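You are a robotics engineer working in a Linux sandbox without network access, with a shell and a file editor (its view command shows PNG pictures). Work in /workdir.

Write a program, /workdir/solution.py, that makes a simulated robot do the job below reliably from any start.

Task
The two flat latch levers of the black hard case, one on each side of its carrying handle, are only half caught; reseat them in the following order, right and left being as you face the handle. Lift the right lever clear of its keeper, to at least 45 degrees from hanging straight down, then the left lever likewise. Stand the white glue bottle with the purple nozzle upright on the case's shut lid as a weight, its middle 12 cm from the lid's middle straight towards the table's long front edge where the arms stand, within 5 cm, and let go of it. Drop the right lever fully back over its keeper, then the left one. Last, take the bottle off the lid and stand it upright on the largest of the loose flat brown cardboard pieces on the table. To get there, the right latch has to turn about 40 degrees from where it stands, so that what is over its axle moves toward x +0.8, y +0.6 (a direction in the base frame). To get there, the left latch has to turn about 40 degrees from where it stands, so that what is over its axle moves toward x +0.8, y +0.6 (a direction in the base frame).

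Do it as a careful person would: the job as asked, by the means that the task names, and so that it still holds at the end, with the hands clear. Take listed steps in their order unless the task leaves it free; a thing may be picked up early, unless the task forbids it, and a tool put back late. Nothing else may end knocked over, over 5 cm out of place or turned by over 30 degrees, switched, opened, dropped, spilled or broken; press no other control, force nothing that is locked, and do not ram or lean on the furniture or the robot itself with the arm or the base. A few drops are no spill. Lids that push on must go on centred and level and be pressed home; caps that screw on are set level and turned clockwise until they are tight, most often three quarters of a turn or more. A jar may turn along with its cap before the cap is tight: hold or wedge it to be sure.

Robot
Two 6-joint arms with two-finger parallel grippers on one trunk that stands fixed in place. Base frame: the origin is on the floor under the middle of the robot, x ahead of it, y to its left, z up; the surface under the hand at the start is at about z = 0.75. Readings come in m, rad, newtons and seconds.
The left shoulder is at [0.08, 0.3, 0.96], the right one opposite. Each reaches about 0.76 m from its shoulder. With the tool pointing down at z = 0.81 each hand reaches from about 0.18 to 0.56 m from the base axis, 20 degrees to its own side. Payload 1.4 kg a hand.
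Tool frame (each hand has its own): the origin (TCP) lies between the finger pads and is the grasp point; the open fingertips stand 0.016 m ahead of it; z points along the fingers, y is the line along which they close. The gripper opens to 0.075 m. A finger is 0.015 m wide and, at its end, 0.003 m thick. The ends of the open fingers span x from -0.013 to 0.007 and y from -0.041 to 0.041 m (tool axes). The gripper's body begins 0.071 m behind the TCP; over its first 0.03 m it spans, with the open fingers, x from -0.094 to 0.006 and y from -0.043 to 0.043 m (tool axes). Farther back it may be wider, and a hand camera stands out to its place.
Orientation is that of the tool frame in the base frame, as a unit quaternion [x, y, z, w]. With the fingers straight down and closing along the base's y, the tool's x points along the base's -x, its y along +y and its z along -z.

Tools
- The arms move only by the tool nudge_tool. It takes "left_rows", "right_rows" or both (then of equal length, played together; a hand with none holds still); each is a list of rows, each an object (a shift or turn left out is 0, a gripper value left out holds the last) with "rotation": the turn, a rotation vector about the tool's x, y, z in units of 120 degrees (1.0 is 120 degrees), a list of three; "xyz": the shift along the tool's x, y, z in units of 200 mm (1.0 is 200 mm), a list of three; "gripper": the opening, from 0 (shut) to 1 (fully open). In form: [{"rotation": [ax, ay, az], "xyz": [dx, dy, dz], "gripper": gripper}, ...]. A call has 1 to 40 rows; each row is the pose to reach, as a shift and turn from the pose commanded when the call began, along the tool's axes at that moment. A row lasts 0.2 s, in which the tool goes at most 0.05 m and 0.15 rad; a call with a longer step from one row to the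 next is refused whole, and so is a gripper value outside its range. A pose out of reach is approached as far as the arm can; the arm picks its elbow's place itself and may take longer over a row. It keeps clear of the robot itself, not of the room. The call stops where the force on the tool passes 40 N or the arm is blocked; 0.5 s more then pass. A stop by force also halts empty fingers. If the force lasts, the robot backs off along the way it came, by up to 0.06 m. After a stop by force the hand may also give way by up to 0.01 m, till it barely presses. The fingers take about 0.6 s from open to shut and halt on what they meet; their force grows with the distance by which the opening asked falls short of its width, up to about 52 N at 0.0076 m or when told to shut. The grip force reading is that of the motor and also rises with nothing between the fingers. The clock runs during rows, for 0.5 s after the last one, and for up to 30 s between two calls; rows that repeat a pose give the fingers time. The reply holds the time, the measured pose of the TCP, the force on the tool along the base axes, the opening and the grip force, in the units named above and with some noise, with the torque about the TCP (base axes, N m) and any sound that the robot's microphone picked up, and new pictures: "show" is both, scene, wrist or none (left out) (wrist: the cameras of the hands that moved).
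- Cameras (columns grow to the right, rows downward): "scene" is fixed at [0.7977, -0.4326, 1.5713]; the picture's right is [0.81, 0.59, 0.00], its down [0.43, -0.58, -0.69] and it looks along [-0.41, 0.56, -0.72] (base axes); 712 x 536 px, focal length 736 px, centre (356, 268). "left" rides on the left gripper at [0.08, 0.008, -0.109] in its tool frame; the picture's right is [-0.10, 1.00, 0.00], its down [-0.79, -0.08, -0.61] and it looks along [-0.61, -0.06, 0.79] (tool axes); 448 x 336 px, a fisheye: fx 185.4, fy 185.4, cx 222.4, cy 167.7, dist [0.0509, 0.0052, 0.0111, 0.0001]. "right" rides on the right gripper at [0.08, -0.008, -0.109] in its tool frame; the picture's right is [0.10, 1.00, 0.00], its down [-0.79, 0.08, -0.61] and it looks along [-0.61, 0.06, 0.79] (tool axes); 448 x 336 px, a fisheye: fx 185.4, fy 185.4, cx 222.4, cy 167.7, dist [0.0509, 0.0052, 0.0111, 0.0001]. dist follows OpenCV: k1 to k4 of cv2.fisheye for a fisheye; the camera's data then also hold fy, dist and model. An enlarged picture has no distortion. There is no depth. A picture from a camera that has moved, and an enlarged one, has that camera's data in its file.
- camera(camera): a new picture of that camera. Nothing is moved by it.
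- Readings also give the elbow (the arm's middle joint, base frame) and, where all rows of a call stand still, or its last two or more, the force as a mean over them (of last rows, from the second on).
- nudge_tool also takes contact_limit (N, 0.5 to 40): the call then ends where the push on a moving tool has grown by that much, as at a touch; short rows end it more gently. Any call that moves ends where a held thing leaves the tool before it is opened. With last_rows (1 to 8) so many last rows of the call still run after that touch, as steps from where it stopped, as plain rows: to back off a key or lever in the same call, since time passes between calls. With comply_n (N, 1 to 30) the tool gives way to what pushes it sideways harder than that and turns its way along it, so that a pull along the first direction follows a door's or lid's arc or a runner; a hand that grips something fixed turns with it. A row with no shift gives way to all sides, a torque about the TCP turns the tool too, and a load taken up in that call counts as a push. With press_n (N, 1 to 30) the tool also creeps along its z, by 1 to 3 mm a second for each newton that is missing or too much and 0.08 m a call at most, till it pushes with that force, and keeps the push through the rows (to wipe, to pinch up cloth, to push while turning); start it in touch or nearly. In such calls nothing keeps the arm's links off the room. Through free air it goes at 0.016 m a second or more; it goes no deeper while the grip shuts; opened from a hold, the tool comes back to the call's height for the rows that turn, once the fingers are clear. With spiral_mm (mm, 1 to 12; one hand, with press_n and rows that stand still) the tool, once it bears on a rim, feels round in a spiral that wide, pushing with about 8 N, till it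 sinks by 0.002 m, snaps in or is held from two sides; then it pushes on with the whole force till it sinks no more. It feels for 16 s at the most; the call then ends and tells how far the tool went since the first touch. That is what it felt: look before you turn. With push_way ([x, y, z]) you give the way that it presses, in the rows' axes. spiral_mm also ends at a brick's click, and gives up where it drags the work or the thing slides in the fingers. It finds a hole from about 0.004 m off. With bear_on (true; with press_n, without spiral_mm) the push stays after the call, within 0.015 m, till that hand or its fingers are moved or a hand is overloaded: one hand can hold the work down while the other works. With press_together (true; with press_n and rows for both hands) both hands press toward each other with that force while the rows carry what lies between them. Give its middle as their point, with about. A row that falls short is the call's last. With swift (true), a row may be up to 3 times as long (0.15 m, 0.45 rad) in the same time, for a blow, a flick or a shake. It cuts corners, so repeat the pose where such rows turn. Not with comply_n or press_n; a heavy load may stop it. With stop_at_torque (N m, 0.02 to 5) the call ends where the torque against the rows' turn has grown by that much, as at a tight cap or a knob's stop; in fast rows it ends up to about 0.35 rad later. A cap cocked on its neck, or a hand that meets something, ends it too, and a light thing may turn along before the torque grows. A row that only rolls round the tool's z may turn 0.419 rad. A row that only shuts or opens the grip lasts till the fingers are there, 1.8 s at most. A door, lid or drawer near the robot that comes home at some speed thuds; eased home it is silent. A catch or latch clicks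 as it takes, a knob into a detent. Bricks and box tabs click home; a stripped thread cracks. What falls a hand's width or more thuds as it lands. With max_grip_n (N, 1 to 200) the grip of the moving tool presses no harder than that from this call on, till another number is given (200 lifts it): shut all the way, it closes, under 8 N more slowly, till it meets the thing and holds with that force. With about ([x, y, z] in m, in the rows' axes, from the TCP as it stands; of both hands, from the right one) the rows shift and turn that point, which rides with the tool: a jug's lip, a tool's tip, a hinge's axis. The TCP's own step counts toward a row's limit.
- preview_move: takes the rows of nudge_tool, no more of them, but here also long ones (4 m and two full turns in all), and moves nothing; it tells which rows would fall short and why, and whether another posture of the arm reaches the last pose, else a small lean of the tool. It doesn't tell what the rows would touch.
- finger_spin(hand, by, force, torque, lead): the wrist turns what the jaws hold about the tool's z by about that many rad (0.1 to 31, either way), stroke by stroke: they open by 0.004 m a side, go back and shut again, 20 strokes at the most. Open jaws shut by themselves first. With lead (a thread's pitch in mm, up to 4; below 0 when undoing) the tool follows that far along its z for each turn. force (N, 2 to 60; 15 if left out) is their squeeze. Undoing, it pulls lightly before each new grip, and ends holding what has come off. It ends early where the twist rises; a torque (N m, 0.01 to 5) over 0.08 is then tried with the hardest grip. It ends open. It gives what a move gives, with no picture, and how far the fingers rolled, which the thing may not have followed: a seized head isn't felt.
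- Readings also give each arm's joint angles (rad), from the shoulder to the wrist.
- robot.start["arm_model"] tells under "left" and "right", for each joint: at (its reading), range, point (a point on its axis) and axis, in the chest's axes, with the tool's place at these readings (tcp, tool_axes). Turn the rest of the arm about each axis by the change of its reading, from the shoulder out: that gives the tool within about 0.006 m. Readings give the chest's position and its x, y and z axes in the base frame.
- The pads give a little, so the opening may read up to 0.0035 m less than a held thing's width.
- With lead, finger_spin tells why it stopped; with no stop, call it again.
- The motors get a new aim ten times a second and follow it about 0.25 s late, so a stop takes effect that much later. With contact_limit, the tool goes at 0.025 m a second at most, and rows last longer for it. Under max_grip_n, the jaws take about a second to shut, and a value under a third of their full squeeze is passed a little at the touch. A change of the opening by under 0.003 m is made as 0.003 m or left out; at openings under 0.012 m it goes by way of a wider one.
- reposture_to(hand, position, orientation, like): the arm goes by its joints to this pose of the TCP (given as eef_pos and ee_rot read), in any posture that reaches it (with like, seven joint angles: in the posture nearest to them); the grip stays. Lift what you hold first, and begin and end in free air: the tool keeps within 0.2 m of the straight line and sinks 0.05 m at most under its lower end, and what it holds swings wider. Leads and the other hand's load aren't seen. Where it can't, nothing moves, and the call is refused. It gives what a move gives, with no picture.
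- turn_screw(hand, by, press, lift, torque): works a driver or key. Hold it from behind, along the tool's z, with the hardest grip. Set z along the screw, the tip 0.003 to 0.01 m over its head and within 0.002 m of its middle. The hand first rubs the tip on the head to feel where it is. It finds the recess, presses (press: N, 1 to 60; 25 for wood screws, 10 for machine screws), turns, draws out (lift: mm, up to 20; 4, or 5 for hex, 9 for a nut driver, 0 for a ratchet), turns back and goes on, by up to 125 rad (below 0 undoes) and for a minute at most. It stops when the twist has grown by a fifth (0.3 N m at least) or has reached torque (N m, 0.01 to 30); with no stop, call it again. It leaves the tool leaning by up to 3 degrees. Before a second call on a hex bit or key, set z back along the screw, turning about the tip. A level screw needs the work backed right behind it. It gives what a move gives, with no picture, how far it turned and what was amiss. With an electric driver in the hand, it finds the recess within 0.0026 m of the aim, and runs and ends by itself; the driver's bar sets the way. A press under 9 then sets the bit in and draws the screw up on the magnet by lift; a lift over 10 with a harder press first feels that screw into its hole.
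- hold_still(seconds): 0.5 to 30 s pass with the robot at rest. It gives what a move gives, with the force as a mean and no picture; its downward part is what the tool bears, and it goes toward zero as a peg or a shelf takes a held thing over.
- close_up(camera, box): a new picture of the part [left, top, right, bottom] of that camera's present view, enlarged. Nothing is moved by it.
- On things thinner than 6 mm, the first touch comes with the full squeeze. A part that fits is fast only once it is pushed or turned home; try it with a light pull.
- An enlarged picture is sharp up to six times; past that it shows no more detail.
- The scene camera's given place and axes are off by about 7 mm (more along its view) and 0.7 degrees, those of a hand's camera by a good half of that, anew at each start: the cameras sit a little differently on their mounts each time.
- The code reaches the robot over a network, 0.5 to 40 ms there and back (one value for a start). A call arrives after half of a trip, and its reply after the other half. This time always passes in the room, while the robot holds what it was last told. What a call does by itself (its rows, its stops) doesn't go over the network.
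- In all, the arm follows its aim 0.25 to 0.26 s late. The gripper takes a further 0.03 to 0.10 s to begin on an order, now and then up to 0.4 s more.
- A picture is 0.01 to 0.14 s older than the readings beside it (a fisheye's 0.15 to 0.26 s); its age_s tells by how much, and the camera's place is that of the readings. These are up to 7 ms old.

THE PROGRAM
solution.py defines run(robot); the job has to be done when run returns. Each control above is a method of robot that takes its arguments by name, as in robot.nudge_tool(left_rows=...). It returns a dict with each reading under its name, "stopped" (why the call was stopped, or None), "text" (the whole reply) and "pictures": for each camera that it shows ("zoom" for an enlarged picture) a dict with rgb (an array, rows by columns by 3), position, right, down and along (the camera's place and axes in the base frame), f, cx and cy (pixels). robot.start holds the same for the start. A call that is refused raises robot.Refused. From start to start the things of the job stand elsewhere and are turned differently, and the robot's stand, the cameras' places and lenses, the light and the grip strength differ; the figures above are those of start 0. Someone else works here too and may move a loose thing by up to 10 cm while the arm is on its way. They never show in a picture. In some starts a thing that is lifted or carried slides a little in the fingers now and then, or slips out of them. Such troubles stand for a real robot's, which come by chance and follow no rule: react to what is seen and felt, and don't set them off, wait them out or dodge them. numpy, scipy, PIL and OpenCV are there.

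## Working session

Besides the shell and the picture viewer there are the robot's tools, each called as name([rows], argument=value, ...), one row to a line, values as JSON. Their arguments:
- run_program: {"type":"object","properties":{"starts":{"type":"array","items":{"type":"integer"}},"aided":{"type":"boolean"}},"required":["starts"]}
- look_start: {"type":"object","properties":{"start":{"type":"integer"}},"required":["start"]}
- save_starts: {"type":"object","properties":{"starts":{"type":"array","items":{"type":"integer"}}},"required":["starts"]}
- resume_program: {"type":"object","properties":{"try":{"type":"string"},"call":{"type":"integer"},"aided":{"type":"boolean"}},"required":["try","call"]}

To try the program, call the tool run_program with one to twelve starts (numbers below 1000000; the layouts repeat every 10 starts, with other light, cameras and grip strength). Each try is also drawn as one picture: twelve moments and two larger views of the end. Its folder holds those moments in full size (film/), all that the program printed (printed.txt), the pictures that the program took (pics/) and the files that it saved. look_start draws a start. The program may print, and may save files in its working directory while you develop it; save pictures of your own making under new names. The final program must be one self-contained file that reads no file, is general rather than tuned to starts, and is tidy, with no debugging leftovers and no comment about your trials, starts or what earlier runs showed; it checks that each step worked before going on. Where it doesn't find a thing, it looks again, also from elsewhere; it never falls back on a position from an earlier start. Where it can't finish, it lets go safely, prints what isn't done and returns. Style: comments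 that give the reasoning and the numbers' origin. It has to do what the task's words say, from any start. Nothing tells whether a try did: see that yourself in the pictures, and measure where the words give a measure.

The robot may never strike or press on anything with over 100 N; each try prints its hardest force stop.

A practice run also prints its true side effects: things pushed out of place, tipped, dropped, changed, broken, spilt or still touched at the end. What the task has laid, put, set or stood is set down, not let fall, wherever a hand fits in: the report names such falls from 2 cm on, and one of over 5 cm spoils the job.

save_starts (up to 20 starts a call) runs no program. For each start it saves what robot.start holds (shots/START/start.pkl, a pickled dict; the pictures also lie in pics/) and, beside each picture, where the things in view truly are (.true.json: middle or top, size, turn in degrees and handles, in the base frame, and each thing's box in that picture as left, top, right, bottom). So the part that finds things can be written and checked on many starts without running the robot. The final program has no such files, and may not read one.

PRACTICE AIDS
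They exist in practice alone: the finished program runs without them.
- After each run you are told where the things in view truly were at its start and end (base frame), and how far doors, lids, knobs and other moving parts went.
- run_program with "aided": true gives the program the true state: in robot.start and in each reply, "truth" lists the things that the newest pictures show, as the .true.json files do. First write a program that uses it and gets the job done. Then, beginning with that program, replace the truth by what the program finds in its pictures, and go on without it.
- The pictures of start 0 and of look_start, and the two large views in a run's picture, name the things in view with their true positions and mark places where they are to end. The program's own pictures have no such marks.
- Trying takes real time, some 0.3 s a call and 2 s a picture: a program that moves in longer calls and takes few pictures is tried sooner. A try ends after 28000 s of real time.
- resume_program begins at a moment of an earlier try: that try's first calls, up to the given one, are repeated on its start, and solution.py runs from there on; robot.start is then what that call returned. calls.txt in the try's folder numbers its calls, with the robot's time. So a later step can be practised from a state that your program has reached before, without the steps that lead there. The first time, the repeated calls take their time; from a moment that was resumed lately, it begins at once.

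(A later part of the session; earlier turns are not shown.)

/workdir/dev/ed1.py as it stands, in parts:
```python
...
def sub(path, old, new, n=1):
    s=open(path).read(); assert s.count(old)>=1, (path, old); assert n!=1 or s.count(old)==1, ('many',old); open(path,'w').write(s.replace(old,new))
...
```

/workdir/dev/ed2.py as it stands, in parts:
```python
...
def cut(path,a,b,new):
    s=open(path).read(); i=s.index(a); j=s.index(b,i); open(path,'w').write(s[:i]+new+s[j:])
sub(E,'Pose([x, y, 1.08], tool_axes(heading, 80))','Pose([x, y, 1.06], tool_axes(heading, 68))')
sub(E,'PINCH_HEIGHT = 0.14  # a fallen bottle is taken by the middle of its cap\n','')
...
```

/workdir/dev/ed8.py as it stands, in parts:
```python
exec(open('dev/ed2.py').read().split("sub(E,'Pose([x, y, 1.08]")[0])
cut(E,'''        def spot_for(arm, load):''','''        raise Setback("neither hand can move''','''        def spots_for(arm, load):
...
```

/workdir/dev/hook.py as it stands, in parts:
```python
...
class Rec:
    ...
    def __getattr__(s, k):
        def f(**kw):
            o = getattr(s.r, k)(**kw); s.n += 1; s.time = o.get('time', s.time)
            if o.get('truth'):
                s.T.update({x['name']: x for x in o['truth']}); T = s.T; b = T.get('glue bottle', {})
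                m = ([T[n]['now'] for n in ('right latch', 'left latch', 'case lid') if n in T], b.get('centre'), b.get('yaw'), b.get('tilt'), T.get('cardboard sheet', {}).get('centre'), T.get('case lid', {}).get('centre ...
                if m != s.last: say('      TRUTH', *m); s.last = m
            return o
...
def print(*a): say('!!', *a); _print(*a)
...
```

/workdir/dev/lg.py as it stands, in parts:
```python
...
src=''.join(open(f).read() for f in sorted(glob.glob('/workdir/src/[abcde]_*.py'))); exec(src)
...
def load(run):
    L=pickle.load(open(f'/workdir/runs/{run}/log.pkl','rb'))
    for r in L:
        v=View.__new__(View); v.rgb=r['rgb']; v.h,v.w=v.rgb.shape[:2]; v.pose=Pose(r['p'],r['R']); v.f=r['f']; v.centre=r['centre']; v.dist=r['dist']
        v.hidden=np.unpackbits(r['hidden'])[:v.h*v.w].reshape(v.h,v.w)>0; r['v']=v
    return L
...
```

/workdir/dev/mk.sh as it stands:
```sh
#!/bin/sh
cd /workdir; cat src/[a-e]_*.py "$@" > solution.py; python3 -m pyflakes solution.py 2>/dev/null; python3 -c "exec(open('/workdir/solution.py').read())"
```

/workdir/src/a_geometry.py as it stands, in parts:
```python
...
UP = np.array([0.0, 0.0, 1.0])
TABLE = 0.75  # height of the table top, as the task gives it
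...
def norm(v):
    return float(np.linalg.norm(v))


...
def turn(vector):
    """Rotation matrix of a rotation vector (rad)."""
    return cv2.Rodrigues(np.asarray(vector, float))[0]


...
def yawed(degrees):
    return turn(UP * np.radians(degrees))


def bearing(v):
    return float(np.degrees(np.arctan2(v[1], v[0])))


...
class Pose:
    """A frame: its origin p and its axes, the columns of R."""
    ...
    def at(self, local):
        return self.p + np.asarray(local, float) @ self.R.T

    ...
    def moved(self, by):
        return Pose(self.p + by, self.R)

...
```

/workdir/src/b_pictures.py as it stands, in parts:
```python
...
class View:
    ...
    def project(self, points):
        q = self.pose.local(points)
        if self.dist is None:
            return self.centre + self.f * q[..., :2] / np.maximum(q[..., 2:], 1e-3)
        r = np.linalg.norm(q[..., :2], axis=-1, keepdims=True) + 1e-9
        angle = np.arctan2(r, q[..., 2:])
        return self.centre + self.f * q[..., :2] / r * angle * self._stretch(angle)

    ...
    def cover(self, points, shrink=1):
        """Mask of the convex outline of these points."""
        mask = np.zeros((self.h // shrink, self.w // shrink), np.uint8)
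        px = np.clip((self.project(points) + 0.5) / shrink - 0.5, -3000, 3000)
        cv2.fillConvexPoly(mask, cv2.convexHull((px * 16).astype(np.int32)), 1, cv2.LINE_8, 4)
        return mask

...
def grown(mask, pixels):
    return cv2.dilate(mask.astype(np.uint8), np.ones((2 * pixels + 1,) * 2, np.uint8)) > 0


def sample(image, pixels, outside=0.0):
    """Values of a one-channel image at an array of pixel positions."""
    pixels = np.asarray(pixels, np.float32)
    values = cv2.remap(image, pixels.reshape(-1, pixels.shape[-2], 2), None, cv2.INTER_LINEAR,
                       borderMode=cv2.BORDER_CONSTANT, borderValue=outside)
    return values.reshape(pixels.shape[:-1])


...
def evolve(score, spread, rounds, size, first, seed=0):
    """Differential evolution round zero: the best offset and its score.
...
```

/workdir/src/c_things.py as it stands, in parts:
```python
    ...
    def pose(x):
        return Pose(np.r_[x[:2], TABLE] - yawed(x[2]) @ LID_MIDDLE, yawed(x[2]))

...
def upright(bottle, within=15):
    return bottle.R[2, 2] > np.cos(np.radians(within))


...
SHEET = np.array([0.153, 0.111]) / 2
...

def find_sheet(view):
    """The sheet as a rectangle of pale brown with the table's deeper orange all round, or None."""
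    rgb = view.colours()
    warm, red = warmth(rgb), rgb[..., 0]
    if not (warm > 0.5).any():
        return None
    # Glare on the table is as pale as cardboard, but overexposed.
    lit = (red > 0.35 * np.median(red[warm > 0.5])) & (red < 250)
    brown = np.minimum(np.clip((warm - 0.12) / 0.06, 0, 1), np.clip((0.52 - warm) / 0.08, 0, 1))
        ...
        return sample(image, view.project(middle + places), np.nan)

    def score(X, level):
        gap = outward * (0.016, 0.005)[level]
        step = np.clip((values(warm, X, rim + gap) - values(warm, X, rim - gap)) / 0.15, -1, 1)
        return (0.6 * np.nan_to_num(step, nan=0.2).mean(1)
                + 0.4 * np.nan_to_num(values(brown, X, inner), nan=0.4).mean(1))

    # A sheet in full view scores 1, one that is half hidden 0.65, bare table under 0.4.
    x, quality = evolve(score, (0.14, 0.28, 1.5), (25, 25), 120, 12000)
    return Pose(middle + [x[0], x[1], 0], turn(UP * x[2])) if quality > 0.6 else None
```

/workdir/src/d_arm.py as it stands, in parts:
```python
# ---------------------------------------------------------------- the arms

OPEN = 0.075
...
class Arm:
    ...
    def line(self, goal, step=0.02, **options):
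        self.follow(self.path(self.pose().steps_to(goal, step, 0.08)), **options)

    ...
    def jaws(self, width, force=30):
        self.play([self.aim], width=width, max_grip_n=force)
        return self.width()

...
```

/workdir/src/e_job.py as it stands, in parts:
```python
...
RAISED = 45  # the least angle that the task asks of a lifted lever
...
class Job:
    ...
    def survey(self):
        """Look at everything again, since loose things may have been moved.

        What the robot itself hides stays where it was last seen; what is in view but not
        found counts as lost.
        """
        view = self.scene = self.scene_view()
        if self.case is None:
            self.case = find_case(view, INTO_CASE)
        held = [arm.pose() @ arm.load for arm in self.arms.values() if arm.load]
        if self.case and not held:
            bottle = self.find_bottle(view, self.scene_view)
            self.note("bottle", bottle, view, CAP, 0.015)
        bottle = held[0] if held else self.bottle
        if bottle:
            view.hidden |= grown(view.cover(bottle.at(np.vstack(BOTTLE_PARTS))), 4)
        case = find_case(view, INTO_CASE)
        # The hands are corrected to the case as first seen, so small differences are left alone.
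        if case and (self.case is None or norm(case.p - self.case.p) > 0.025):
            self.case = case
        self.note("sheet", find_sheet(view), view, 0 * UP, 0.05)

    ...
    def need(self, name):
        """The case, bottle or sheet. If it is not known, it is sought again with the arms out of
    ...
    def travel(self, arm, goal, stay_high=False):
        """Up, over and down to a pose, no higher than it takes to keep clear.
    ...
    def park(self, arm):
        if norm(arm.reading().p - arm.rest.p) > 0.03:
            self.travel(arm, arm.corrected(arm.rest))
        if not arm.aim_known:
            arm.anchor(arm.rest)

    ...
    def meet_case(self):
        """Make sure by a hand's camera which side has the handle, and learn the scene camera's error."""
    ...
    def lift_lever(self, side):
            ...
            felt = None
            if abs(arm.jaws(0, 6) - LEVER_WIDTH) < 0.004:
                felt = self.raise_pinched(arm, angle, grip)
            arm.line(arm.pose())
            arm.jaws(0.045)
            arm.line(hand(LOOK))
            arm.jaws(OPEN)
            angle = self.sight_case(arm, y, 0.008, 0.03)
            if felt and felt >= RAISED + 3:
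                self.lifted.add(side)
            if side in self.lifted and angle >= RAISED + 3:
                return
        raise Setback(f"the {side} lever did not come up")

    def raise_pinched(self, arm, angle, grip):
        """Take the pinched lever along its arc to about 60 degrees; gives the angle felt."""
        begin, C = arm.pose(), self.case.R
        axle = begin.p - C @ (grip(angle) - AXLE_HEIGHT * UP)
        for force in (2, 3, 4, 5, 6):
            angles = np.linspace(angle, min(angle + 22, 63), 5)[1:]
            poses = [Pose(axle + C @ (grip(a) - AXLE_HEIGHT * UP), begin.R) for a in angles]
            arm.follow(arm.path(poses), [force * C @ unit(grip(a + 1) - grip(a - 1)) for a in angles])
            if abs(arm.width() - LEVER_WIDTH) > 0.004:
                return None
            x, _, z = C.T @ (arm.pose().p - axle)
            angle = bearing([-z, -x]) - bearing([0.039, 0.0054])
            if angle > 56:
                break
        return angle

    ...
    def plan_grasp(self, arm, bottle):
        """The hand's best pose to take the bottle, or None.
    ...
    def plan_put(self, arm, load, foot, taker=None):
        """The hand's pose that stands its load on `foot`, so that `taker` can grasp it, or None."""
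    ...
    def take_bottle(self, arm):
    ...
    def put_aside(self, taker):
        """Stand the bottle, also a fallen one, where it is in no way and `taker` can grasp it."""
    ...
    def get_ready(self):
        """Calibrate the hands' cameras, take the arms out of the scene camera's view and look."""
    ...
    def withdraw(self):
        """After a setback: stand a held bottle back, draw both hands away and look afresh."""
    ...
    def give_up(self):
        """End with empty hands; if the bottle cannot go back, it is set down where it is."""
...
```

```bash
cd /workdir; cat > dev/t36.py <<'E'
import lg
from lg import *
from multiprocessing import Pool
exec(src[src.index('def find_sheet'):src.index('# ---------------------------------------------------------------- the arms')].replace('return Pose(middle + [x[0], x[1], 0], turn(UP * x[2])) if quality > 0.6 else None','return Pose(middle + [x[0], x[1], 0], turn(UP * x[2])), quality'))
def f(run):
    out=[]
    for i,r in enumerate(load(run)):
        if r['side']=='scene' and r['v'].f<900 and 'cardboard sheet' in r['truth']:
            v=r['v']; T=r['truth']['cardboard sheet']; P,q=find_sheet(v); c=np.array(T['centre'])
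            S=Pose(c,yawed(T['yaw'])); t=np.linspace(-1,1,7); pts=S.at([(x*SHEET[0],y*SHEET[1],0) for x in t for y in t])
            hid=sample(v.hidden.astype(np.float32),v.project(pts)).mean()
            v.hidden|=grown(v.cover(S.at([(x*SHEET[0],y*SHEET[1],0) for x in (-1,1) for y in (-1,1)])),10); P2,q2=find_sheet(v)
            out.append((run,i,hid,q,norm(P.p-c),q2,*P2.p[:2]))
    return out
with Pool(2) as p: A=sum(p.map(f,[d.split('/')[-1] for d in sorted(glob.glob('../runs/02[34]*'))]),[])
X=np.array([a[2:] for a in A]); np.set_printoptions(precision=2)
for lo,hi in ((0,.02),(.02,.15),(.15,.3),(.3,.5),(.5,.7),(.7,1.1)):
    m=(X[:,0]>=lo)&(X[:,0]<hi); r=m&(X[:,2]<.04); print(lo,hi,m.sum(),'right',r.sum(),r.any() and np.percentile(X[r,1],[0,10,50,100]),'err',r.any() and np.percentile(X[r,2]*1e3,[50,100]),'wrong',np.sort(X[m&~r,1])[-6:],X[m&~r][np.argsort(X[m&~r,1])[-3:],2])
print('false',np.percentile(X[:,3],[50,90,99,100])); print(X[np.argsort(-X[:,3])[:8],3:])
E
cd dev; time python3 t36.py
```

```text
0 0.02 198 right 198 [0.81 0.91 1.   1.  ] err [10.37 30.94] wrong [] []
0.02 0.15 17 right 17 [0.83 0.84 0.9  0.98] err [10.51 28.76] wrong [] []
0.15 0.3 13 right 13 [0.71 0.72 0.85 0.92] err [11.53 23.21] wrong [] []
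0.3 0.5 22 right 22 [0.49 0.55 0.7  0.81] err [12.19 25.06] wrong [] []
0.5 0.7 15 right 9 [0.48 0.48 0.57 0.66] err [14.96 27.42] wrong [0.5  0.53 0.56 0.56 0.61 0.62] [0.63 0.58 0.59]
0.7 1.1 21 right 2 [0.45 0.46 0.52 0.59] err [28.35 36.27] wrong [0.59 0.61 0.61 0.62 0.63 0.65] [0.59 0.71 0.68]
false [0.51 0.63 0.7  0.72]
[[ 0.72  0.81 -0.46]
 [ 0.71  0.81 -0.46]
 [ 0.7   0.81 -0.46]
 [ 0.7   0.81 -0.46]
 [ 0.69  0.81 -0.46]
 [ 0.67  0.82 -0.46]
 [ 0.66  0.17 -0.35]
 [ 0.66  0.17 -0.28]]
real	0m25.274s
user	0m39.731s
sys	0m5.564s
```

```bash
cd /workdir; cat > dev/ed9.py <<'E'
exec(open('dev/ed2.py').read().split("sub(E,'Pose([x, y, 1.08]")[0])
sub(C,'def find_sheet(view):','def find_sheet(view, known=None):')
cut(C,'''    # A sheet in full view scores 1''','''if quality > 0.6 else None
''','''    x, quality = evolve(score, (0.14, 0.28, 1.5), (25, 25), 120, 12000)
    sheet = Pose(middle + [x[0], x[1], 0], turn(UP * x[2]))
    # A sheet in full view scores 0.8 to 1 and one that is half hidden 0.65, as other brown things
    # may; such a score counts only as near to the known place as somebody may move the sheet.
    least = 0.6 if known and norm(sheet.p - known.p) < 0.13 else 0.76
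    return sheet ''')
sub(C,'if quality > 0.6 else None\n','if quality > least else None\n')
sub(E,'find_sheet(view), view, 0 * UP','find_sheet(view, self.sheet), view, 0 * UP')
sub(E,'if felt and felt >= RAISED + 3:','if felt and felt >= RAISED + 8:')
sub(E,'"""Take the pinched lever along its arc to about 60 degrees; gives the angle felt."""','''"""Take the pinched lever along its arc, short of its stop at 70 degrees.

        Gives the angle felt, which is some 5 degrees too high, as the pads slide a little.
        """''')
sub(E,'min(angle + 22, 63)','min(angle + 22, 64)')
sub(E,'if angle > 56:','if angle > 59:')
E
python3 dev/ed9.py; sed -n '/^def find_sheet/,$p' src/c_things.py | tail -12
cat > dev/drop.py <<'E'
def MAIN(J):
    J.get_ready(); J.meet_case(); arm = J.arms['left']; J.park(arm); J.survey()
    seed = int(abs(J.bottle.p[1]) * 1e4); rng = np.random.default_rng(seed)
    for k in range(4):
        try:
            b = J.need('bottle')
            if not (upright(b) and J.plan_grasp(arm, b)): J.put_aside(arm)
            J.take_bottle(arm)
            hand = None
            while hand is None:
                foot = np.array([rng.uniform(.36, .47), rng.uniform(-.14, .08), TABLE])
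                hand = J.plan_put(arm, arm.load, foot)
            J.travel(arm, hand.moved(UP * rng.uniform(.08, .18)))
            arm.line(Pose(arm.pose().p, turn(rng.normal(size=3) * [.15, .15, 0]) @ arm.pose().R))
            arm.jaws(OPEN); J.robot.hold_still(seconds=1)
            J.withdraw()
            b = J.need('bottle'); T = J.robot.T['glue bottle']
            print('fell to', T['centre'], T['tilt'], 'seen', np.round(b.at([0, 0, .0875]) * 1e3), 'nozzle', round(bearing(b.R[:, 2])), upright(b))
            if not upright(b):
                J.put_aside(arm); T = J.robot.T['glue bottle']; print('  now', T['centre'], T['tilt'])
        except Setback as why:
            print('  setback', why); J.give_up()
            if 'neither hand' in str(why): break
E
dev/mk.sh dev/hook.py dev/drop.py
```

```text
        step = np.clip((values(warm, X, rim + gap) - values(warm, X, rim - gap)) / 0.15, -1, 1)
        return (0.6 * np.nan_to_num(step, nan=0.2).mean(1)
                + 0.4 * np.nan_to_num(values(brown, X, inner), nan=0.4).mean(1))

    x, quality = evolve(score, (0.14, 0.28, 1.5), (25, 25), 120, 12000)
    sheet = Pose(middle + [x[0], x[1], 0], turn(UP * x[2]))
    # A sheet in full view scores 0.8 to 1 and one that is half hidden 0.65, as other brown things
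    # may; such a score counts only as near to the known place as somebody may move the sheet.
    least = 0.6 if known and norm(sheet.p - known.p) < 0.13 else 0.76
    return sheet if quality > least else None
```

run_program(starts=[2,9,24,27], aided=true)

```text
start 2: the program ran to its end; ended at 206 s after 111 calls; force stops 0; side effects: glue bottle tipped; glue bottle was dropped, not set down; glue bottle was let fall 19 cm into its place; picture: runs/025_start2/film.png
truly, at the start (base frame, m): right latch middle [0.686, -0.058, 0.86], turned to 19.6 degrees (shut 0.0, open 70.0); left latch middle [0.553, 0.132, 0.86], turned to 19.6 degrees (shut 0.0, open 70.0); glue bottle middle [0.478, -0.051, 0.837], turned -91.0 degrees; case lid middle [0.769, 0.142, 0.898], turned to 0.4 degrees (shut 0.0, open 112.0); cardboard sheet middle [0.36, 0.166, 0.751], turned -25.0 degrees; pencil middle [0.48, 0.34, 0.754], turned -70.0 degrees; cardboard offcut middle [0.471, 0.521, 0.751], turned -130.0 degrees; pen pot middle [0.61, 0.46, 0.799], turned -90.0 degrees; cardboard offcut middle [0.391, 0.619, 0.751], turned -65.0 degrees; carrying handle middle [0.627, 0.042, 0.793], turned to 0.0 degrees (shut 0.0, open 90.0); wooden ball middle [0.724, -0.192, 0.778], turned -90.0 degrees; eraser middle [0.515, 0.635, 0.756], turned -105.0 degrees; mug middle [0.63, 0.62, 0.797], turned 40.0 degrees; case computer middle [0.771, 0.143, 0.806], turned -55.0 degrees; wooden ball middle [0.805, -0.407, 0.86], turned 89.0 degrees; craft stick middle [0.495, -0.7, 0.751], turned -78.0 degrees
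truly, at the end (base frame, m): right latch middle [0.686, -0.058, 0.86], turned to 19.6 degrees (shut 0.0, open 70.0); left latch middle [0.553, 0.132, 0.86], turned to 19.6 degrees (shut 0.0, open 70.0); glue bottle middle [0.566, -0.05, 0.771], turned -121.0 degrees; case lid middle [0.769, 0.142, 0.898], turned to 0.4 degrees (shut 0.0, open 112.0); cardboard sheet middle [0.36, 0.166, 0.751], turned -25.0 degrees; cardboard offcut middle [0.391, 0.619, 0.751], turned -65.0 degrees; cardboard offcut middle [0.471, 0.521, 0.751], turned -130.0 degrees; pencil middle [0.48, 0.34, 0.754], turned -70.0 degrees; eraser middle [0.515, 0.635, 0.756], turned -105.0 degrees; craft stick middle [0.495, -0.7, 0.751], turned -78.0 degrees; pen pot middle [0.61, 0.46, 0.799], turned -90.0 degrees; mug middle [0.63, 0.62, 0.797], turned 40.0 degrees
truly, parts that move: right latch turns from 0 (shut) to 70 (open) degrees: 19.6 at the start, 19.6 to 19.6 on the way, 19.6 at the end; left latch turns from 0 (shut) to 70 (open) degrees: 19.6 at the start, 19.6 to 19.6 on the way, 19.6 at the end; case lid turns from 0 (shut) to 112 (open) degrees: 0.4 at the start, 0.4 to 0.4 on the way, 0.4 at the end; carrying handle turns from 0 (shut) to 90 (open) degrees: 0 at the start, 0 to 0 on the way, 0 at the end
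fell to [0.389, 0.005, 0.837] 0 seen [376.  18. 838.] nozzle 0 True
fell to [0.402, -0.155, 0.771] 90 seen [ 392. -143.  773.] nozzle -135 False
  now [0.465, -0.085, 0.837] 0
fell to [0.566, -0.05, 0.771] 90 seen [555. -38. 774.] nozzle -31 False
  setback neither hand can move the bottle from where it is

start 9: the program ran to its end; ended at 62 s after 36 calls; force stops 0; side effects: glue bottle tipped; glue bottle was dropped, not set down; picture: runs/025_start9/film.png
truly, at the start (base frame, m): right latch middle [0.686, -0.108, 0.86], turned to 19.6 degrees (shut 0.0, open 70.0); left latch middle [0.553, 0.082, 0.86], turned to 19.6 degrees (shut 0.0, open 70.0); glue bottle middle [0.463, -0.113, 0.837], turned 84.0 degrees; case lid middle [0.769, 0.092, 0.898], turned to 0.4 degrees (shut 0.0, open 112.0); cardboard sheet middle [0.4, 0.072, 0.751], turned -56.0 degrees; pencil middle [0.48, 0.29, 0.754], turned -70.0 degrees; cardboard offcut middle [0.471, 0.471, 0.751], turned -130.0 degrees; pen pot middle [0.61, 0.41, 0.799], turned -90.0 degrees; cardboard offcut middle [0.391, 0.569, 0.751], turned -65.0 degrees; eraser middle [0.515, 0.585, 0.756], turned -105.0 degrees; wooden ball middle [0.724, -0.242, 0.778], turned -90.0 degrees; mug middle [0.63, 0.57, 0.797], turned 40.0 degrees; carrying handle middle [0.627, -0.008, 0.793], turned to 0.0 degrees (shut 0.0, open 90.0); case computer middle [0.771, 0.093, 0.806], turned -55.0 degrees; wooden ball middle [0.805, -0.457, 0.86], turned 89.0 degrees
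truly, at the end (base frame, m): right latch middle [0.686, -0.108, 0.86], turned to 19.6 degrees (shut 0.0, open 70.0); left latch middle [0.553, 0.082, 0.86], turned to 19.6 degrees (shut 0.0, open 70.0); glue bottle middle [0.285, -0.055, 0.771], turned 128.0 degrees; case lid middle [0.769, 0.092, 0.898], turned to 0.4 degrees (shut 0.0, open 112.0); cardboard sheet middle [0.4, 0.072, 0.751], turned -56.0 degrees; cardboard offcut middle [0.391, 0.569, 0.751], turned -65.0 degrees; cardboard offcut middle [0.471, 0.471, 0.751], turned -130.0 degrees; eraser middle [0.515, 0.585, 0.756], turned -105.0 degrees; pencil middle [0.48, 0.29, 0.754], turned -70.0 degrees; pen pot middle [0.61, 0.41, 0.799], turned -90.0 degrees; craft stick middle [0.495, -0.75, 0.751], turned -78.0 degrees; mug middle [0.63, 0.57, 0.797], turned 40.0 degrees
truly, parts that move: right latch turns from 0 (shut) to 70 (open) degrees: 19.6 at the start, 19.6 to 19.6 on the way, 19.6 at the end; left latch turns from 0 (shut) to 70 (open) degrees: 19.6 at the start, 19.6 to 19.6 on the way, 19.6 at the end; case lid turns from 0 (shut) to 112 (open) degrees: 0.4 at the start, 0.4 to 0.4 on the way, 0.4 at the end; carrying handle turns from 0 (shut) to 90 (open) degrees: 0 at the start, 0 to 0 on the way, 0 at the end
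fell to [0.285, -0.055, 0.771] 90 seen [292. -66. 774.] nozzle -141 False
  setback neither hand can move the bottle from where it is

start 24: the program ran to its end; ended at 234 s after 131 calls; force stops 0; side effects: glue bottle was dropped, not set down; glue bottle was let fall 11 cm into its place; picture: runs/025_start24/film.png
truly, at the start (base frame, m): right latch middle [0.686, -0.058, 0.86], turned to 19.6 degrees (shut 0.0, open 70.0); left latch middle [0.553, 0.132, 0.86], turned to 19.6 degrees (shut 0.0, open 70.0); glue bottle middle [0.47, -0.12, 0.837], turned -90.0 degrees; case lid middle [0.769, 0.142, 0.898], turned to 0.4 degrees (shut 0.0, open 112.0); cardboard sheet middle [0.377, 0.081, 0.751], turned -127.0 degrees; pencil middle [0.48, 0.34, 0.754], turned -70.0 degrees; cardboard offcut middle [0.471, 0.521, 0.751], turned -130.0 degrees; pen pot middle [0.61, 0.46, 0.799], turned -90.0 degrees; cardboard offcut middle [0.391, 0.619, 0.751], turned -65.0 degrees; carrying handle middle [0.627, 0.042, 0.793], turned to 0.0 degrees (shut 0.0, open 90.0); wooden ball middle [0.724, -0.192, 0.778], turned -90.0 degrees; eraser middle [0.515, 0.635, 0.756], turned -105.0 degrees; mug middle [0.63, 0.62, 0.797], turned 40.0 degrees; case computer middle [0.771, 0.143, 0.806], turned -55.0 degrees; wooden ball middle [0.805, -0.407, 0.86], turned 89.0 degrees; craft stick middle [0.495, -0.7, 0.751], turned -78.0 degrees
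truly, at the end (base frame, m): right latch middle [0.686, -0.058, 0.86], turned to 19.6 degrees (shut 0.0, open 70.0); left latch middle [0.553, 0.132, 0.86], turned to 19.6 degrees (shut 0.0, open 70.0); glue bottle middle [0.44, -0.007, 0.837], turned 171.0 degrees; case lid middle [0.769, 0.142, 0.898], turned to 0.4 degrees (shut 0.0, open 112.0); cardboard sheet middle [0.395, 0.095, 0.751], turned -129.0 degrees; cardboard offcut middle [0.391, 0.619, 0.751], turned -65.0 degrees; cardboard offcut middle [0.471, 0.521, 0.751], turned -130.0 degrees; pencil middle [0.48, 0.34, 0.754], turned -70.0 degrees; eraser middle [0.515, 0.635, 0.756], turned -105.0 degrees; craft stick middle [0.495, -0.7, 0.751], turned -78.0 degrees; pen pot middle [0.61, 0.46, 0.799], turned -90.0 degrees
truly, parts that move: right latch turns from 0 (shut) to 70 (open) degrees: 19.6 at the start, 19.6 to 19.6 on the way, 19.6 at the end; left latch turns from 0 (shut) to 70 (open) degrees: 19.6 at the start, 19.6 to 19.6 on the way, 19.6 at the end; case lid turns from 0 (shut) to 112 (open) degrees: 0.4 at the start, 0.4 to 0.4 on the way, 0.4 at the end; carrying handle turns from 0 (shut) to 90 (open) degrees: 0 at the start, 0 to 0 on the way, 0 at the end
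fell to [0.437, -0.094, 0.837] 0 seen [ 437. -105.  838.] nozzle 0 True
fell to [0.347, 0.086, 0.84] 0 seen [348.  73. 840.] nozzle 0 True
fell to [0.397, 0.124, 0.773] 90 seen [395. 116. 768.] nozzle 104 False
  now [0.479, -0.068, 0.837] 0
fell to [0.44, -0.007, 0.837] 0 seen [440. -20. 838.] nozzle 0 True

start 27: the program ran to its end; ended at 186 s after 113 calls; force stops 1, the hardest at 40 N; side effects: glue bottle tipped; glue bottle was dropped, not set down; glue bottle was let fall 15 cm into its place; picture: runs/025_start27/film.png
truly, at the start (base frame, m): right latch middle [0.686, -0.058, 0.86], turned to 19.6 degrees (shut 0.0, open 70.0); left latch middle [0.553, 0.132, 0.86], turned to 19.6 degrees (shut 0.0, open 70.0); glue bottle middle [0.463, -0.125, 0.837], turned -83.0 degrees; case lid middle [0.769, 0.142, 0.898], turned to 0.4 degrees (shut 0.0, open 112.0); cardboard sheet middle [0.336, 0.129, 0.751], turned 157.0 degrees; pencil middle [0.48, 0.34, 0.754], turned -70.0 degrees; cardboard offcut middle [0.471, 0.521, 0.751], turned -130.0 degrees; pen pot middle [0.61, 0.46, 0.799], turned -90.0 degrees; cardboard offcut middle [0.391, 0.619, 0.751], turned -65.0 degrees; carrying handle middle [0.627, 0.042, 0.793], turned to 0.0 degrees (shut 0.0, open 90.0); wooden ball middle [0.724, -0.192, 0.778], turned -90.0 degrees; eraser middle [0.515, 0.635, 0.756], turned -105.0 degrees; mug middle [0.63, 0.62, 0.797], turned 40.0 degrees; case computer middle [0.771, 0.143, 0.806], turned -55.0 degrees; wooden ball middle [0.805, -0.407, 0.86], turned 89.0 degrees; craft stick middle [0.495, -0.7, 0.751], turned -78.0 degrees
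truly, at the end (base frame, m): right latch middle [0.686, -0.058, 0.86], turned to 19.6 degrees (shut 0.0, open 70.0); left latch middle [0.553, 0.132, 0.86], turned to 19.6 degrees (shut 0.0, open 70.0); glue bottle middle [0.502, -0.054, 0.782], turned 59.0 degrees; case lid middle [0.769, 0.142, 0.898], turned to 0.4 degrees (shut 0.0, open 112.0); cardboard sheet middle [0.336, 0.129, 0.751], turned 157.0 degrees; cardboard offcut middle [0.391, 0.619, 0.751], turned -65.0 degrees; cardboard offcut middle [0.471, 0.521, 0.751], turned -130.0 degrees; pencil middle [0.48, 0.34, 0.754], turned -70.0 degrees; eraser middle [0.515, 0.635, 0.756], turned -105.0 degrees; craft stick middle [0.495, -0.7, 0.751], turned -78.0 degrees; pen pot middle [0.61, 0.46, 0.799], turned -90.0 degrees; mug middle [0.63, 0.62, 0.797], turned 40.0 degrees
truly, parts that move: right latch turns from 0 (shut) to 70 (open) degrees: 19.6 at the start, 19.6 to 19.6 on the way, 19.6 at the end; left latch turns from 0 (shut) to 70 (open) degrees: 19.6 at the start, 19.6 to 19.6 on the way, 19.6 at the end; case lid turns from 0 (shut) to 112 (open) degrees: 0.4 at the start, 0.4 to 0.4 on the way, 0.4 at the end; carrying handle turns from 0 (shut) to 90 (open) degrees: 0 at the start, 0 to 0 on the way, 0 at the end
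fell to [0.381, -0.084, 0.837] 0 seen [392. -95. 838.] nozzle 0 True
  setback stopped in row 2 (left hand): the held thing left the tool
fell to [0.503, -0.053, 0.782] 90 seen [510. -62. 781.] nozzle -33 False
  setback stopped in row 1 (right hand): the force on the tool passed its limit at 40 N (the readings are from after the stop)
  setback neither hand can move the bottle from where it is
```

```bash
cd /workdir; grep -n "!!\|>>" runs/025_start27/trace.txt | cut -c1-120; n=$(grep -n "held thing left" runs/025_start27/trace.txt | head -1 | cut -d: -f1); sed -n "$((n-14)),$((n+75))p" runs/025_start27/trace.txt | sed 's/nose \[[^]]*\] //; s/  */ /g; s/\[ /[/g' | cut -c1-190
```

```text
7:>> meet_case t 2.5 call 6
14:>> take_bottle left t 16.5 call 10
40:>> withdraw t 41.6 call 24
51:!! fell to [0.381, -0.084, 0.837] 0 seen [392. -95. 838.] nozzle 0 True
52:>> take_bottle left t 56.3 call 33
74:!!   setback stopped in row 2 (left hand): the held thing left the tool
75:>> withdraw t 76.1 call 44
85:>> put_bottle left t 76.8 call 46
99:>> lower left t 81.2 call 50
111:>> take_bottle left t 95.0 call 59
136:>> withdraw t 118.8 call 72
152:!! fell to [0.503, -0.053, 0.782] 90 seen [510. -62. 781.] nozzle -33 False
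153:>> put_aside left t 133.7 call 82
154:>> take_bottle right t 133.7 call 82
194:!!   setback stopped in row 1 (right hand): the force on the tool passed its limit at 40 N (the readings are from af
195:>> withdraw t 172.1 call 102
206:>> put_aside left t 182.6 call 111
207:!!   setback neither hand can move the bottle from where it is
208:>> withdraw t 182.6 call 111
 bias left [14.5 -4.5 -15.4] [-1.2 3.5 -2.3]
 l #38 t 66.7 p [362. -63. 853.] lag [-0.6 0. 3. ] F [-4.8, 3.1, 2.6] w 0.0747 0.1 
 [15] bottle 0.86 [1.1 -0.8 -1. ] lean [0.1 0.1]
 [15] best_of 0.86 [393.2 -95.6 749.2] up 1.0
 [15] bottle 0.86 [0. -0.2 0.3] lean [0.1 0. ]
 bias left [12.9 -3.6 -14.9] [-1.2 3.5 -2.3]
 l #40 t 69.1 p [394. -98. 827.] lag [-2.2 -1. 2.6] F [-3.6, 3.0, 2.3] w 0.0747 0.0 
 TRUTH [19.6, 19.6, 0.4] [0.382, -0.083, 0.838] -48.0 1 [0.336, 0.129, 0.751] [0.769, 0.142, 0.898]
 l #41 t 71.2 p [393. -99. 826.] lag [-2.6 -1.5 1.5] F [-2.4, 2.3, 0.7] w 0.0411 28.5 
 TRUTH [19.6, 19.6, 0.4] [0.381, -0.082, 0.864] -48.0 1 [0.336, 0.129, 0.751] [0.769, 0.142, 0.898]
 l #42 t 72.6 p [393. -98. 853.] lag [-8.2 10.5 -31.4] F [-0.7, 0.1, -4.8] w 0.0411 28.4 
 TRUTH [19.6, 19.6, 0.4] [0.377, -0.016, 0.92] -49.0 1 [0.336, 0.129, 0.751] [0.769, 0.142, 0.898]
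 l #43 t 74.6 p [391. -30. 907.] lag [-5.6 5.3 -22.3] F [-0.3, -1.6, -3.5] w 0.0411 27.9 
 TRUTH [19.6, 19.6, 0.4] [0.365, -0.024, 0.839] -59.0 6 [0.336, 0.129, 0.751] [0.769, 0.142, 0.898]
 l #44 t 76.1 p [396. -34. 922.] lag [0. 0. 0.] F [-2.3, 0.8, -0.6] w 0.0211 0.0 stopped in row 2 (left hand): the held thing left the tool; the commanded pose is now the measured one ['stop
!! setback stopped in row 2 (left hand): the held thing left the tool
>> withdraw t 76.1 call 44
 TRUTH [19.6, 19.6, 0.4] [0.368, -0.022, 0.839] -59.0 8 [0.336, 0.129, 0.751] [0.769, 0.142, 0.898]
 l #45 t 76.8 p [395. -35. 922.] lag [-0.8 -0.6 -0.1] F [-0.9, 0.6, -1.2] w 0.0078 42.8 
 [16] bottle 0.89 [-7. 9.3 -2.4] lean [6.6 4.3]
 [16] bottle 0.89 [2.7 -2.8 -2.2] lean [7.2 3.9]
 [16] bottle 0.85 [-19.9 22.9 -9.3] lean [5.8 4.5]
 [16] bottle 0.82 [18.6 -23.8 -0.4] lean [9.1 3.9]
 [16] bottle 0.45 [-3.9 18.7 -5.7] lean [-4.2 12.2]
 [16] bottle 0.45 [-4.1 -12.3 -2.5] lean [22.2 -8.4]
 [16] bottle 0.33 [2.3 25.7 -8.7] lean [-13.1 16.8]
>> put_bottle left t 76.8 call 46
 TRUTH [19.6, 19.6, 0.4] [0.377, -0.075, 0.858] -54.0 1 [0.336, 0.129, 0.751] [0.769, 0.142, 0.898]
 l #47 t 79.5 p [393. -97. 944.] lag [-5.9 9.9 -23.7] F [-2.0, 4.0, -1.4] w 0.0078 42.7 
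 survey case [640. 37. 750.] 35 bottle [392. -95. 750.] -48 sheet [346. 117. 753.] -21
 TRUTH [19.6, 19.6, 0.4] [0.377, -0.075, 0.857] -54.0 1 [0.336, 0.129, 0.751] [0.769, 0.142, 0.898]
 [18] bottle 0.87 [1.8 5.2 -5.7] lean [0.3 -1.5]
 [18] bottle 0.77 [14.9 -6.4 -0.6] lean [2.7 -2.4]
 [18] bottle 0.85 [-9.2 16.1 -6.6] lean [-0.3 -1.1]
 [18] bottle 0.57 [4.2 -9.3 -7.7] lean [10.8 -7.2]
 [18] bottle 0.70 [-27.8 33.5 -16.4] lean [-4.5 0.6]
 [18] bottle 0.51 [2. -23.3 -6. ] lean [20.5 -9.4]
 [18] bottle 0.37 [8.6 31.9 -1.9] lean [-18.5 6.1]
 TRUTH [19.6, 19.6, 0.4] [0.376, -0.08, 0.851] -54.0 0 [0.336, 0.129, 0.751] [0.769, 0.142, 0.898]
 l #50 t 81.2 p [392. -100. 938.] lag [-3.6 7.3 -18.4] F [1.4, -2.1, -0.3] w 0.0074 42.9 
>> lower left t 81.2 call 50
 TRUTH [19.6, 19.6, 0.4] [0.379, -0.085, 0.838] -54.0 0 [0.336, 0.129, 0.751] [0.769, 0.142, 0.898]
 l #51 t 82.7 p [394. -105. 925.] lag [-1.6 3.2 -7.4] F [-0.8, 0.2, 2.1] w 0.0074 42.6 
 l #52 t 84.0 p [393. -105. 924.] lag [2.5 -4.6 18.7] F [-1.5, 2.5, 4.5] w 0.0074 42.7 
 l #53 t 84.7 p [394. -105. 925.] lag [0.2 -0.2 1. ] F [1.8, -0.8, -0.6] w 0.0074 42.3 
 TRUTH [19.6, 19.6, 0.4] [0.379, -0.085, 0.837] -54.0 0 [0.336, 0.129, 0.751] [0.769, 0.142, 0.898]
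 l #54 t 85.8 p [393. -104. 924.] lag [-0.2 0.7 -0.1] F [1.1, -1.5, -0.4] w 0.0751 0.1 
 l #55 t 87.9 p [332. -40. 953.] lag [3.8 -2.2 -0.4] F [3.7, -5.6, -2.1] w 0.0751 0.1 
 l #56 t 94.3 p [252. 495. 987.] lag [-0.7 -0.2 0.9] F [1.8, 2.7, 2.0] w 0.0751 0.1 
 [19] best_of 0.88 [388.1 -95.4 749.1] up 1.0
 [20] best_of 0.97 [391. -95.8 750.7] up 1.0
 survey case [640. 37. 750.] 35 bottle [390. -96. 750.] 121 sheet [342. 118. 753.] -20
>> take_bottle left t 95.0 call 59
 l #60 t 101.7 p [348. -26. 991.] lag [2.8 1.9 -2.2] F [1.9, -0.9, -0.7] w 0.0751 0.0 
 survey case [640. 37. 750.] 35 bottle [390. -96. 750.] 121 sheet [344. 121. 753.] -23
 l #62 t 103.9 p [347. -26. 867.] lag [2.1 -0.9 5. ] F [-0.3, 0.4, 3.6] w 0.0751 0.0 
 [22] bottle 0.92 [0.7 2.5 -3.4] lean [-0.7 -0.4]
 [22] best_of 0.91 [391.1 -95.1 747. ] up 1.0
 [22] bottle 0.91 [0.7 -0.5 -0.1] lean [-0.7 -0.4]
 bias left [12.7 -3.6 -11.7] [-0.9 3.5 -3. ]
 l #64 t 106.2 p [367. -58. 851.] lag [-1.4 1.7 0.9] F [-3.3, 5.0, 3.2] w 0.0751 0.0 
 [23] bottle 0.86 [-2.8 -1.6 1.2] lean [0.2 0.1]
 [23] best_of 0.85 [388.1 -97.3 751.5] up 1.0
 [23] bottle 0.87 [0.4 -0.1 -0.1] lean [-0.2 -0.1]
 bias left [14.9 -2.5 -13.2] [-0.8 3.5 -3.2]
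 l #66 t 108.7 p [394. -99. 828.] lag [1.2 1.2 4.1] F [-0.5, 2.8, 3.6] w 0.0751 0.1 
 TRUTH [19.6, 19.6, 0.4] [0.381, -0.084, 0.838] -54.0 0 [0.336, 0.129, 0.751] [0.769, 0.142, 0.898]
 l #67 t 110.8 p [393. -100. 827.] lag [0.4 1.1 2.5] F [-1.2, 1.5, 1.8] w 0.0418 28.6 
 TRUTH [19.6, 19.6, 0.4] [0.38, -0.083, 0.864] -54.0 1 [0.336, 0.129, 0.751] [0.769, 0.142, 0.898]
 l #68 t 112.1 p [393. -99. 854.] lag [-7.7 10.5 -30.7] F [0.2, 1.4, -7.9] w 0.0418 28.8 
 TRUTH [19.6, 19.6, 0.4] [0.38, 0.016, 0.986] -36.0 1 [0.336, 0.129, 0.751] [0.769, 0.142, 0.898]
 l #69 t 115.1 p [397. 6. 975.] lag [-6.7 3.6 -24.3] F [2.4, -4.0, -3.0] w 0.0418 29.0 
 TRUTH [19.6, 19.6, 0.4] [0.38, 0.017, 0.981] -37.0 13 [0.336, 0.129, 0.751] [0.769, 0.142, 0.898]
 l #70 t 116.4 p [396. 8. 972.] lag [-4.6 4.6 -19.2] F [0.1, 2.8, 0.0] w 0.0418 28.8 
 TRUTH [19.6, 19.6, 0.4] [0.506, -0.05, 0.784] -100.0 89 [0.336, 0.129, 0.751] [0.769, 0.142, 0.898]
 l #71 t 117.3 p [399. 5. 984.] lag [-1.3 1.6 -7. ] F [-0.4, 0.3, -0.6] w 0.0747 0.0 ['heard: thud']
 TRUTH [19.6, 19.6, 0.4] [0.503, -0.053, 0.782] 61.0 90 [0.336, 0.129, 0.751] [0.769, 0.142, 0.898]
>> withdraw t 118.8 call 72
 TRUTH [19.6, 19.6, 0.4] [0.503, -0.053, 0.782] 60.0 90 [0.336, 0.129, 0.751] [0.769, 0.142, 0.898]
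 l #73 t 122.4 p [400. 4. 987.] lag [-0.3 0.7 -3.8] F [-0.1, 1.6, -2.2] w 0.0 44.5 
 l #74 t 123.5 p [361. 31. 999.] lag [2.3 -3.8 2.6] F [3.9, -2.6, -0.3] w 0.0 45.0 
 l #75 t 124.4 p [361. 31. 999.] lag [1.9 -3.9 2.6] F [2.3, -1.8, -0.5] w 0.02 0.1 
 l #76 t 125.5 p [330. 53. 1009.] lag [1.9 -3.2 3.7] F [3.3, -2.4, -0.4] w 0.02 0.1 
 l #77 t 126.6 p [329. 53. 1008.] lag [1.5 -3.1 3. ] F [1.7, -1.6, 0.2] w 0.0751 0.1 
 [24] best_of 0.30 [611.5 -117.3 749.8] up 1.0
 [24] best_of 0.95 [434.6 -14.9 781. ] up 0.0
 [25] best_of 0.98 [436.2 -14.1 780.9] up 0.0
 survey case [640. 37. 750.] 35 bottle [436. -14. 781.] 63 sheet [346. 118. 753.] -24
 l #80 t 133.7 p [255. 496. 987.] lag [0.4 -0.9 -0.3] F [2.4, 1.6, 2.1] w 0.0751 0.1 
 [26] best_of 0.28 [611.1 -115.7 749.3] up 1.0
```

View /workdir/runs/025_start27/film.png

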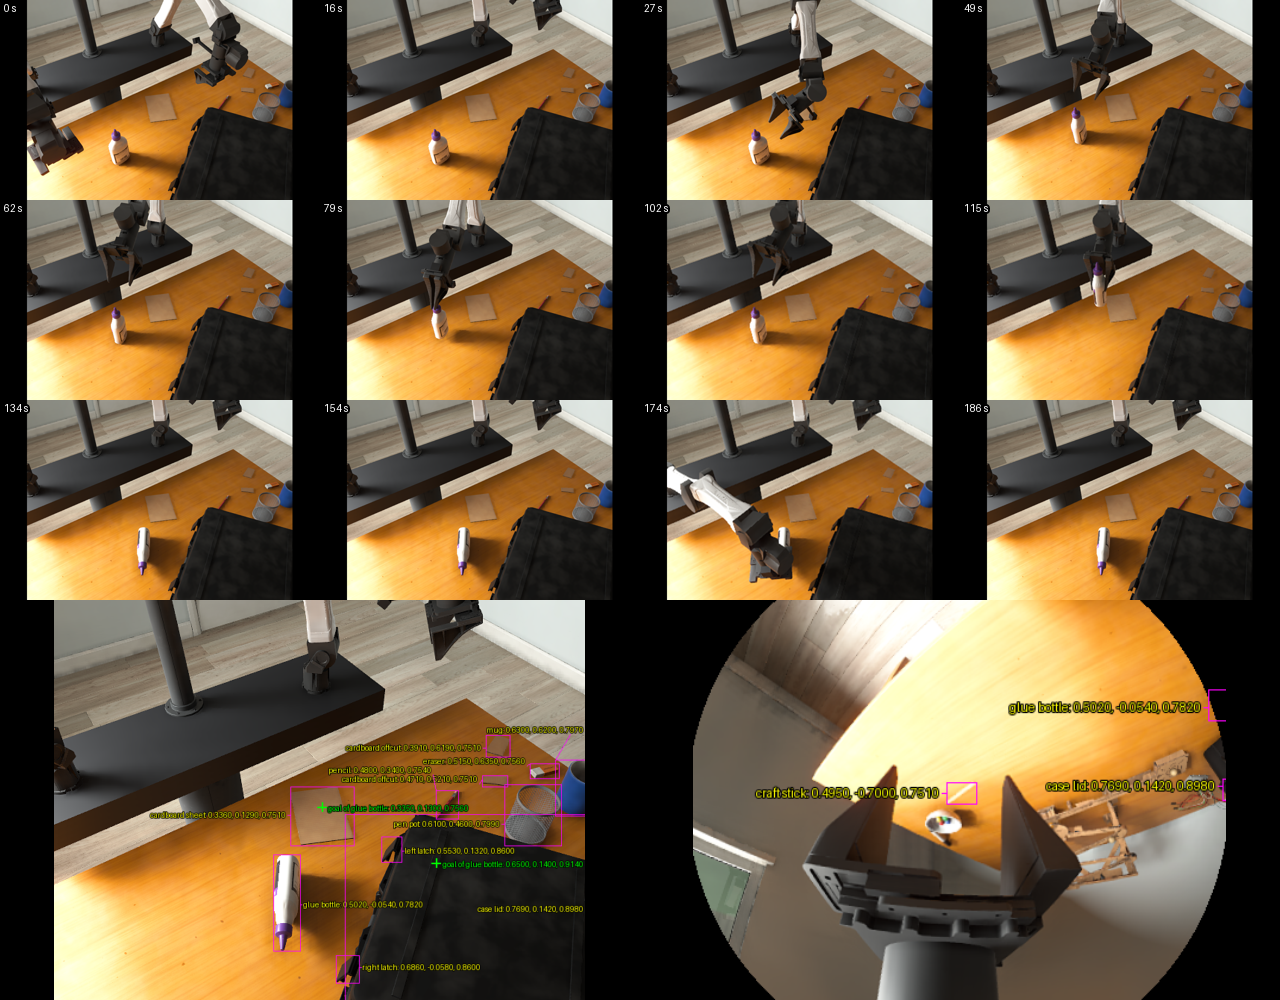

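```bash
cd /workdir; sed -n "153,208p" runs/025_start27/trace.txt | sed 's/nose \[[^]]*\] //; s/  */ /g; s/\[ /[/g' | grep -v "best_of" | cut -c1-170; grep -n "right_joint" runs/025_start27/calls.txt | head -2; sed -n 95,104p runs/025_start27/calls.txt | cut -c1-200
```

```text
>> put_aside left t 133.7 call 82
>> take_bottle right t 133.7 call 82
 r #83 t 141.2 p [546. -108. 1000.] lag [-2.4 -1.5 1.8] F [-1.9, -0.1, -0.9] w 0.0751 0.1 
 survey case [640. 37. 750.] 35 bottle [438. -14. 783.] -114 sheet [344. 122. 753.] -20
 r #86 t 145.1 p [550. -108. 881.] lag [3.9 1.6 6.3] F [1.5, -1.4, 0.2] w 0.0751 0.0 
 [30] bottle 0.78 [34.7 26.1 10. ] lean [44.7 -35.8]
 [30] bottle 0.79 [0. -0.1 -0.6] lean [44.6 -35.9]
 survey case [640. 37. 750.] 35 bottle None sheet [344. 118. 753.] -23
 r #89 t 153.7 p [254. -501. 992.] lag [1.8 -0.9 -0.9] F [2.0, -0.6, 0.9] w 0.0751 0.1 
 survey case [640. 37. 750.] 35 bottle [437. -14. 783.] -115 sheet [342. 118. 753.] -21
 r #92 t 160.4 p [548. -108. 1001.] lag [-1.8 -1.1 2. ] F [-4.6, -1.4, -2.7] w 0.0751 0.0 
 survey case [640. 37. 750.] 35 bottle [438. -13. 783.] 64 sheet [344. 123. 753.] -21
 r #95 t 164.4 p [546. -110. 878.] lag [-0.3 0.1 2.1] F [-13.3, -3.1, -3.2] w 0.0751 0.0 
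 [36] bottle 0.81 [30. 26.7 4.2] lean [44.6 -36. ]
 [36] bottle 0.82 [0.1 0. 0. ] lean [44.5 -36.1]
 survey case [640. 37. 750.] 35 bottle [440. -16. 787.] -115 sheet [342. 117. 753.] 159
 bias right [-5.2 -16.3 -8.2] [0.2 -0. -6.3]
 r #99 t 168.8 p [558. -99. 840.] lag [8.6 1.8 3. ] F [-13.3, -4.5, -1.5] w 0.0751 0.0 
 [39] bottle 0.57 [34.6 8.3 1.2] lean [47.8 -31.5]
 [39] bottle 0.64 [0. -0.1 0.3] lean [47.7 -31.6]
 bias right [-38. -25. -11.1] [0.3 2.3 -6.4]
 r #101 t 171.0 p [521. -109. 804.] lag [-6.5 -3.2 -19.9] F [-9.4, -3.2, 0.5] w 0.0751 0.1 
 TRUTH [19.6, 19.6, 0.4] [0.502, -0.054, 0.782] 59.0 90 [0.336, 0.129, 0.751] [0.769, 0.142, 0.898]
 r #102 t 172.1 p [503. -113. 766.] lag [0. 0. 0.] F [-2.7, -0.8, -4.8] w 0.0751 0.0 stopped in row 1 (right hand): the force on the tool passed its limit at 40 N (the re
!! setback stopped in row 1 (right hand): the force on the tool passed its limit at 40 N (the readings are from after the stop)
>> withdraw t 172.1 call 102
 r #103 t 172.8 p [510. -111. 777.] lag [6.8 1.8 11.6] F [11.4, 2.6, -2.0] w 0.0751 0.0 ['stops so far: 1, the hardest at 40 N']
 r #104 t 173.5 p [509. -111. 776.] lag [6.1 1.4 10.4] F [8.7, 2.5, -1.3] w 0.0751 0.1 ['stops so far: 1, the hardest at 40 N']
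 r #105 t 174.4 p [514. -118. 829.] lag [6.5 3.2 17.1] F [6.2, 1.8, 1.4] w 0.0751 0.1 ['stops so far: 1, the hardest at 40 N']
 r #106 t 175.1 p [514. -118. 829.] lag [6.5 3.1 17. ] F [5.5, 2.2, 0.6] w 0.0751 0.1 ['stops so far: 1, the hardest at 40 N']
 survey case [640. 37. 750.] 35 bottle None sheet [342. 117. 753.] -22
 r #108 t 181.8 p [197. -528. 985.] lag [-2.5 -2.1 -4.6] F [0.9, -2.2, 1.0] w 0.0751 0.0 ['stops so far: 1, the hardest at 40 N']
 survey case [640. 37. 750.] 35 bottle [438. -14. 784.] -114 sheet [343. 121. 753.] -24
>> put_aside left t 182.6 call 111
!! setback neither hand can move the bottle from where it is
>> withdraw t 182.6 call 111
95 164.4 s nudge_tool
96 164.4 s camera
97 165.3 s camera
98 166.7 s close_up
99 168.8 s nudge_tool
100 168.8 s camera
101 171.0 s nudge_tool
102 172.1 s nudge_tool
103 172.8 s nudge_tool
104 173.5 s nudge_tool
```

```bash
cd /workdir/dev; python3 lg.py 025_start27 "[30,36,39,38]" 2
```

```text
(no output)
```

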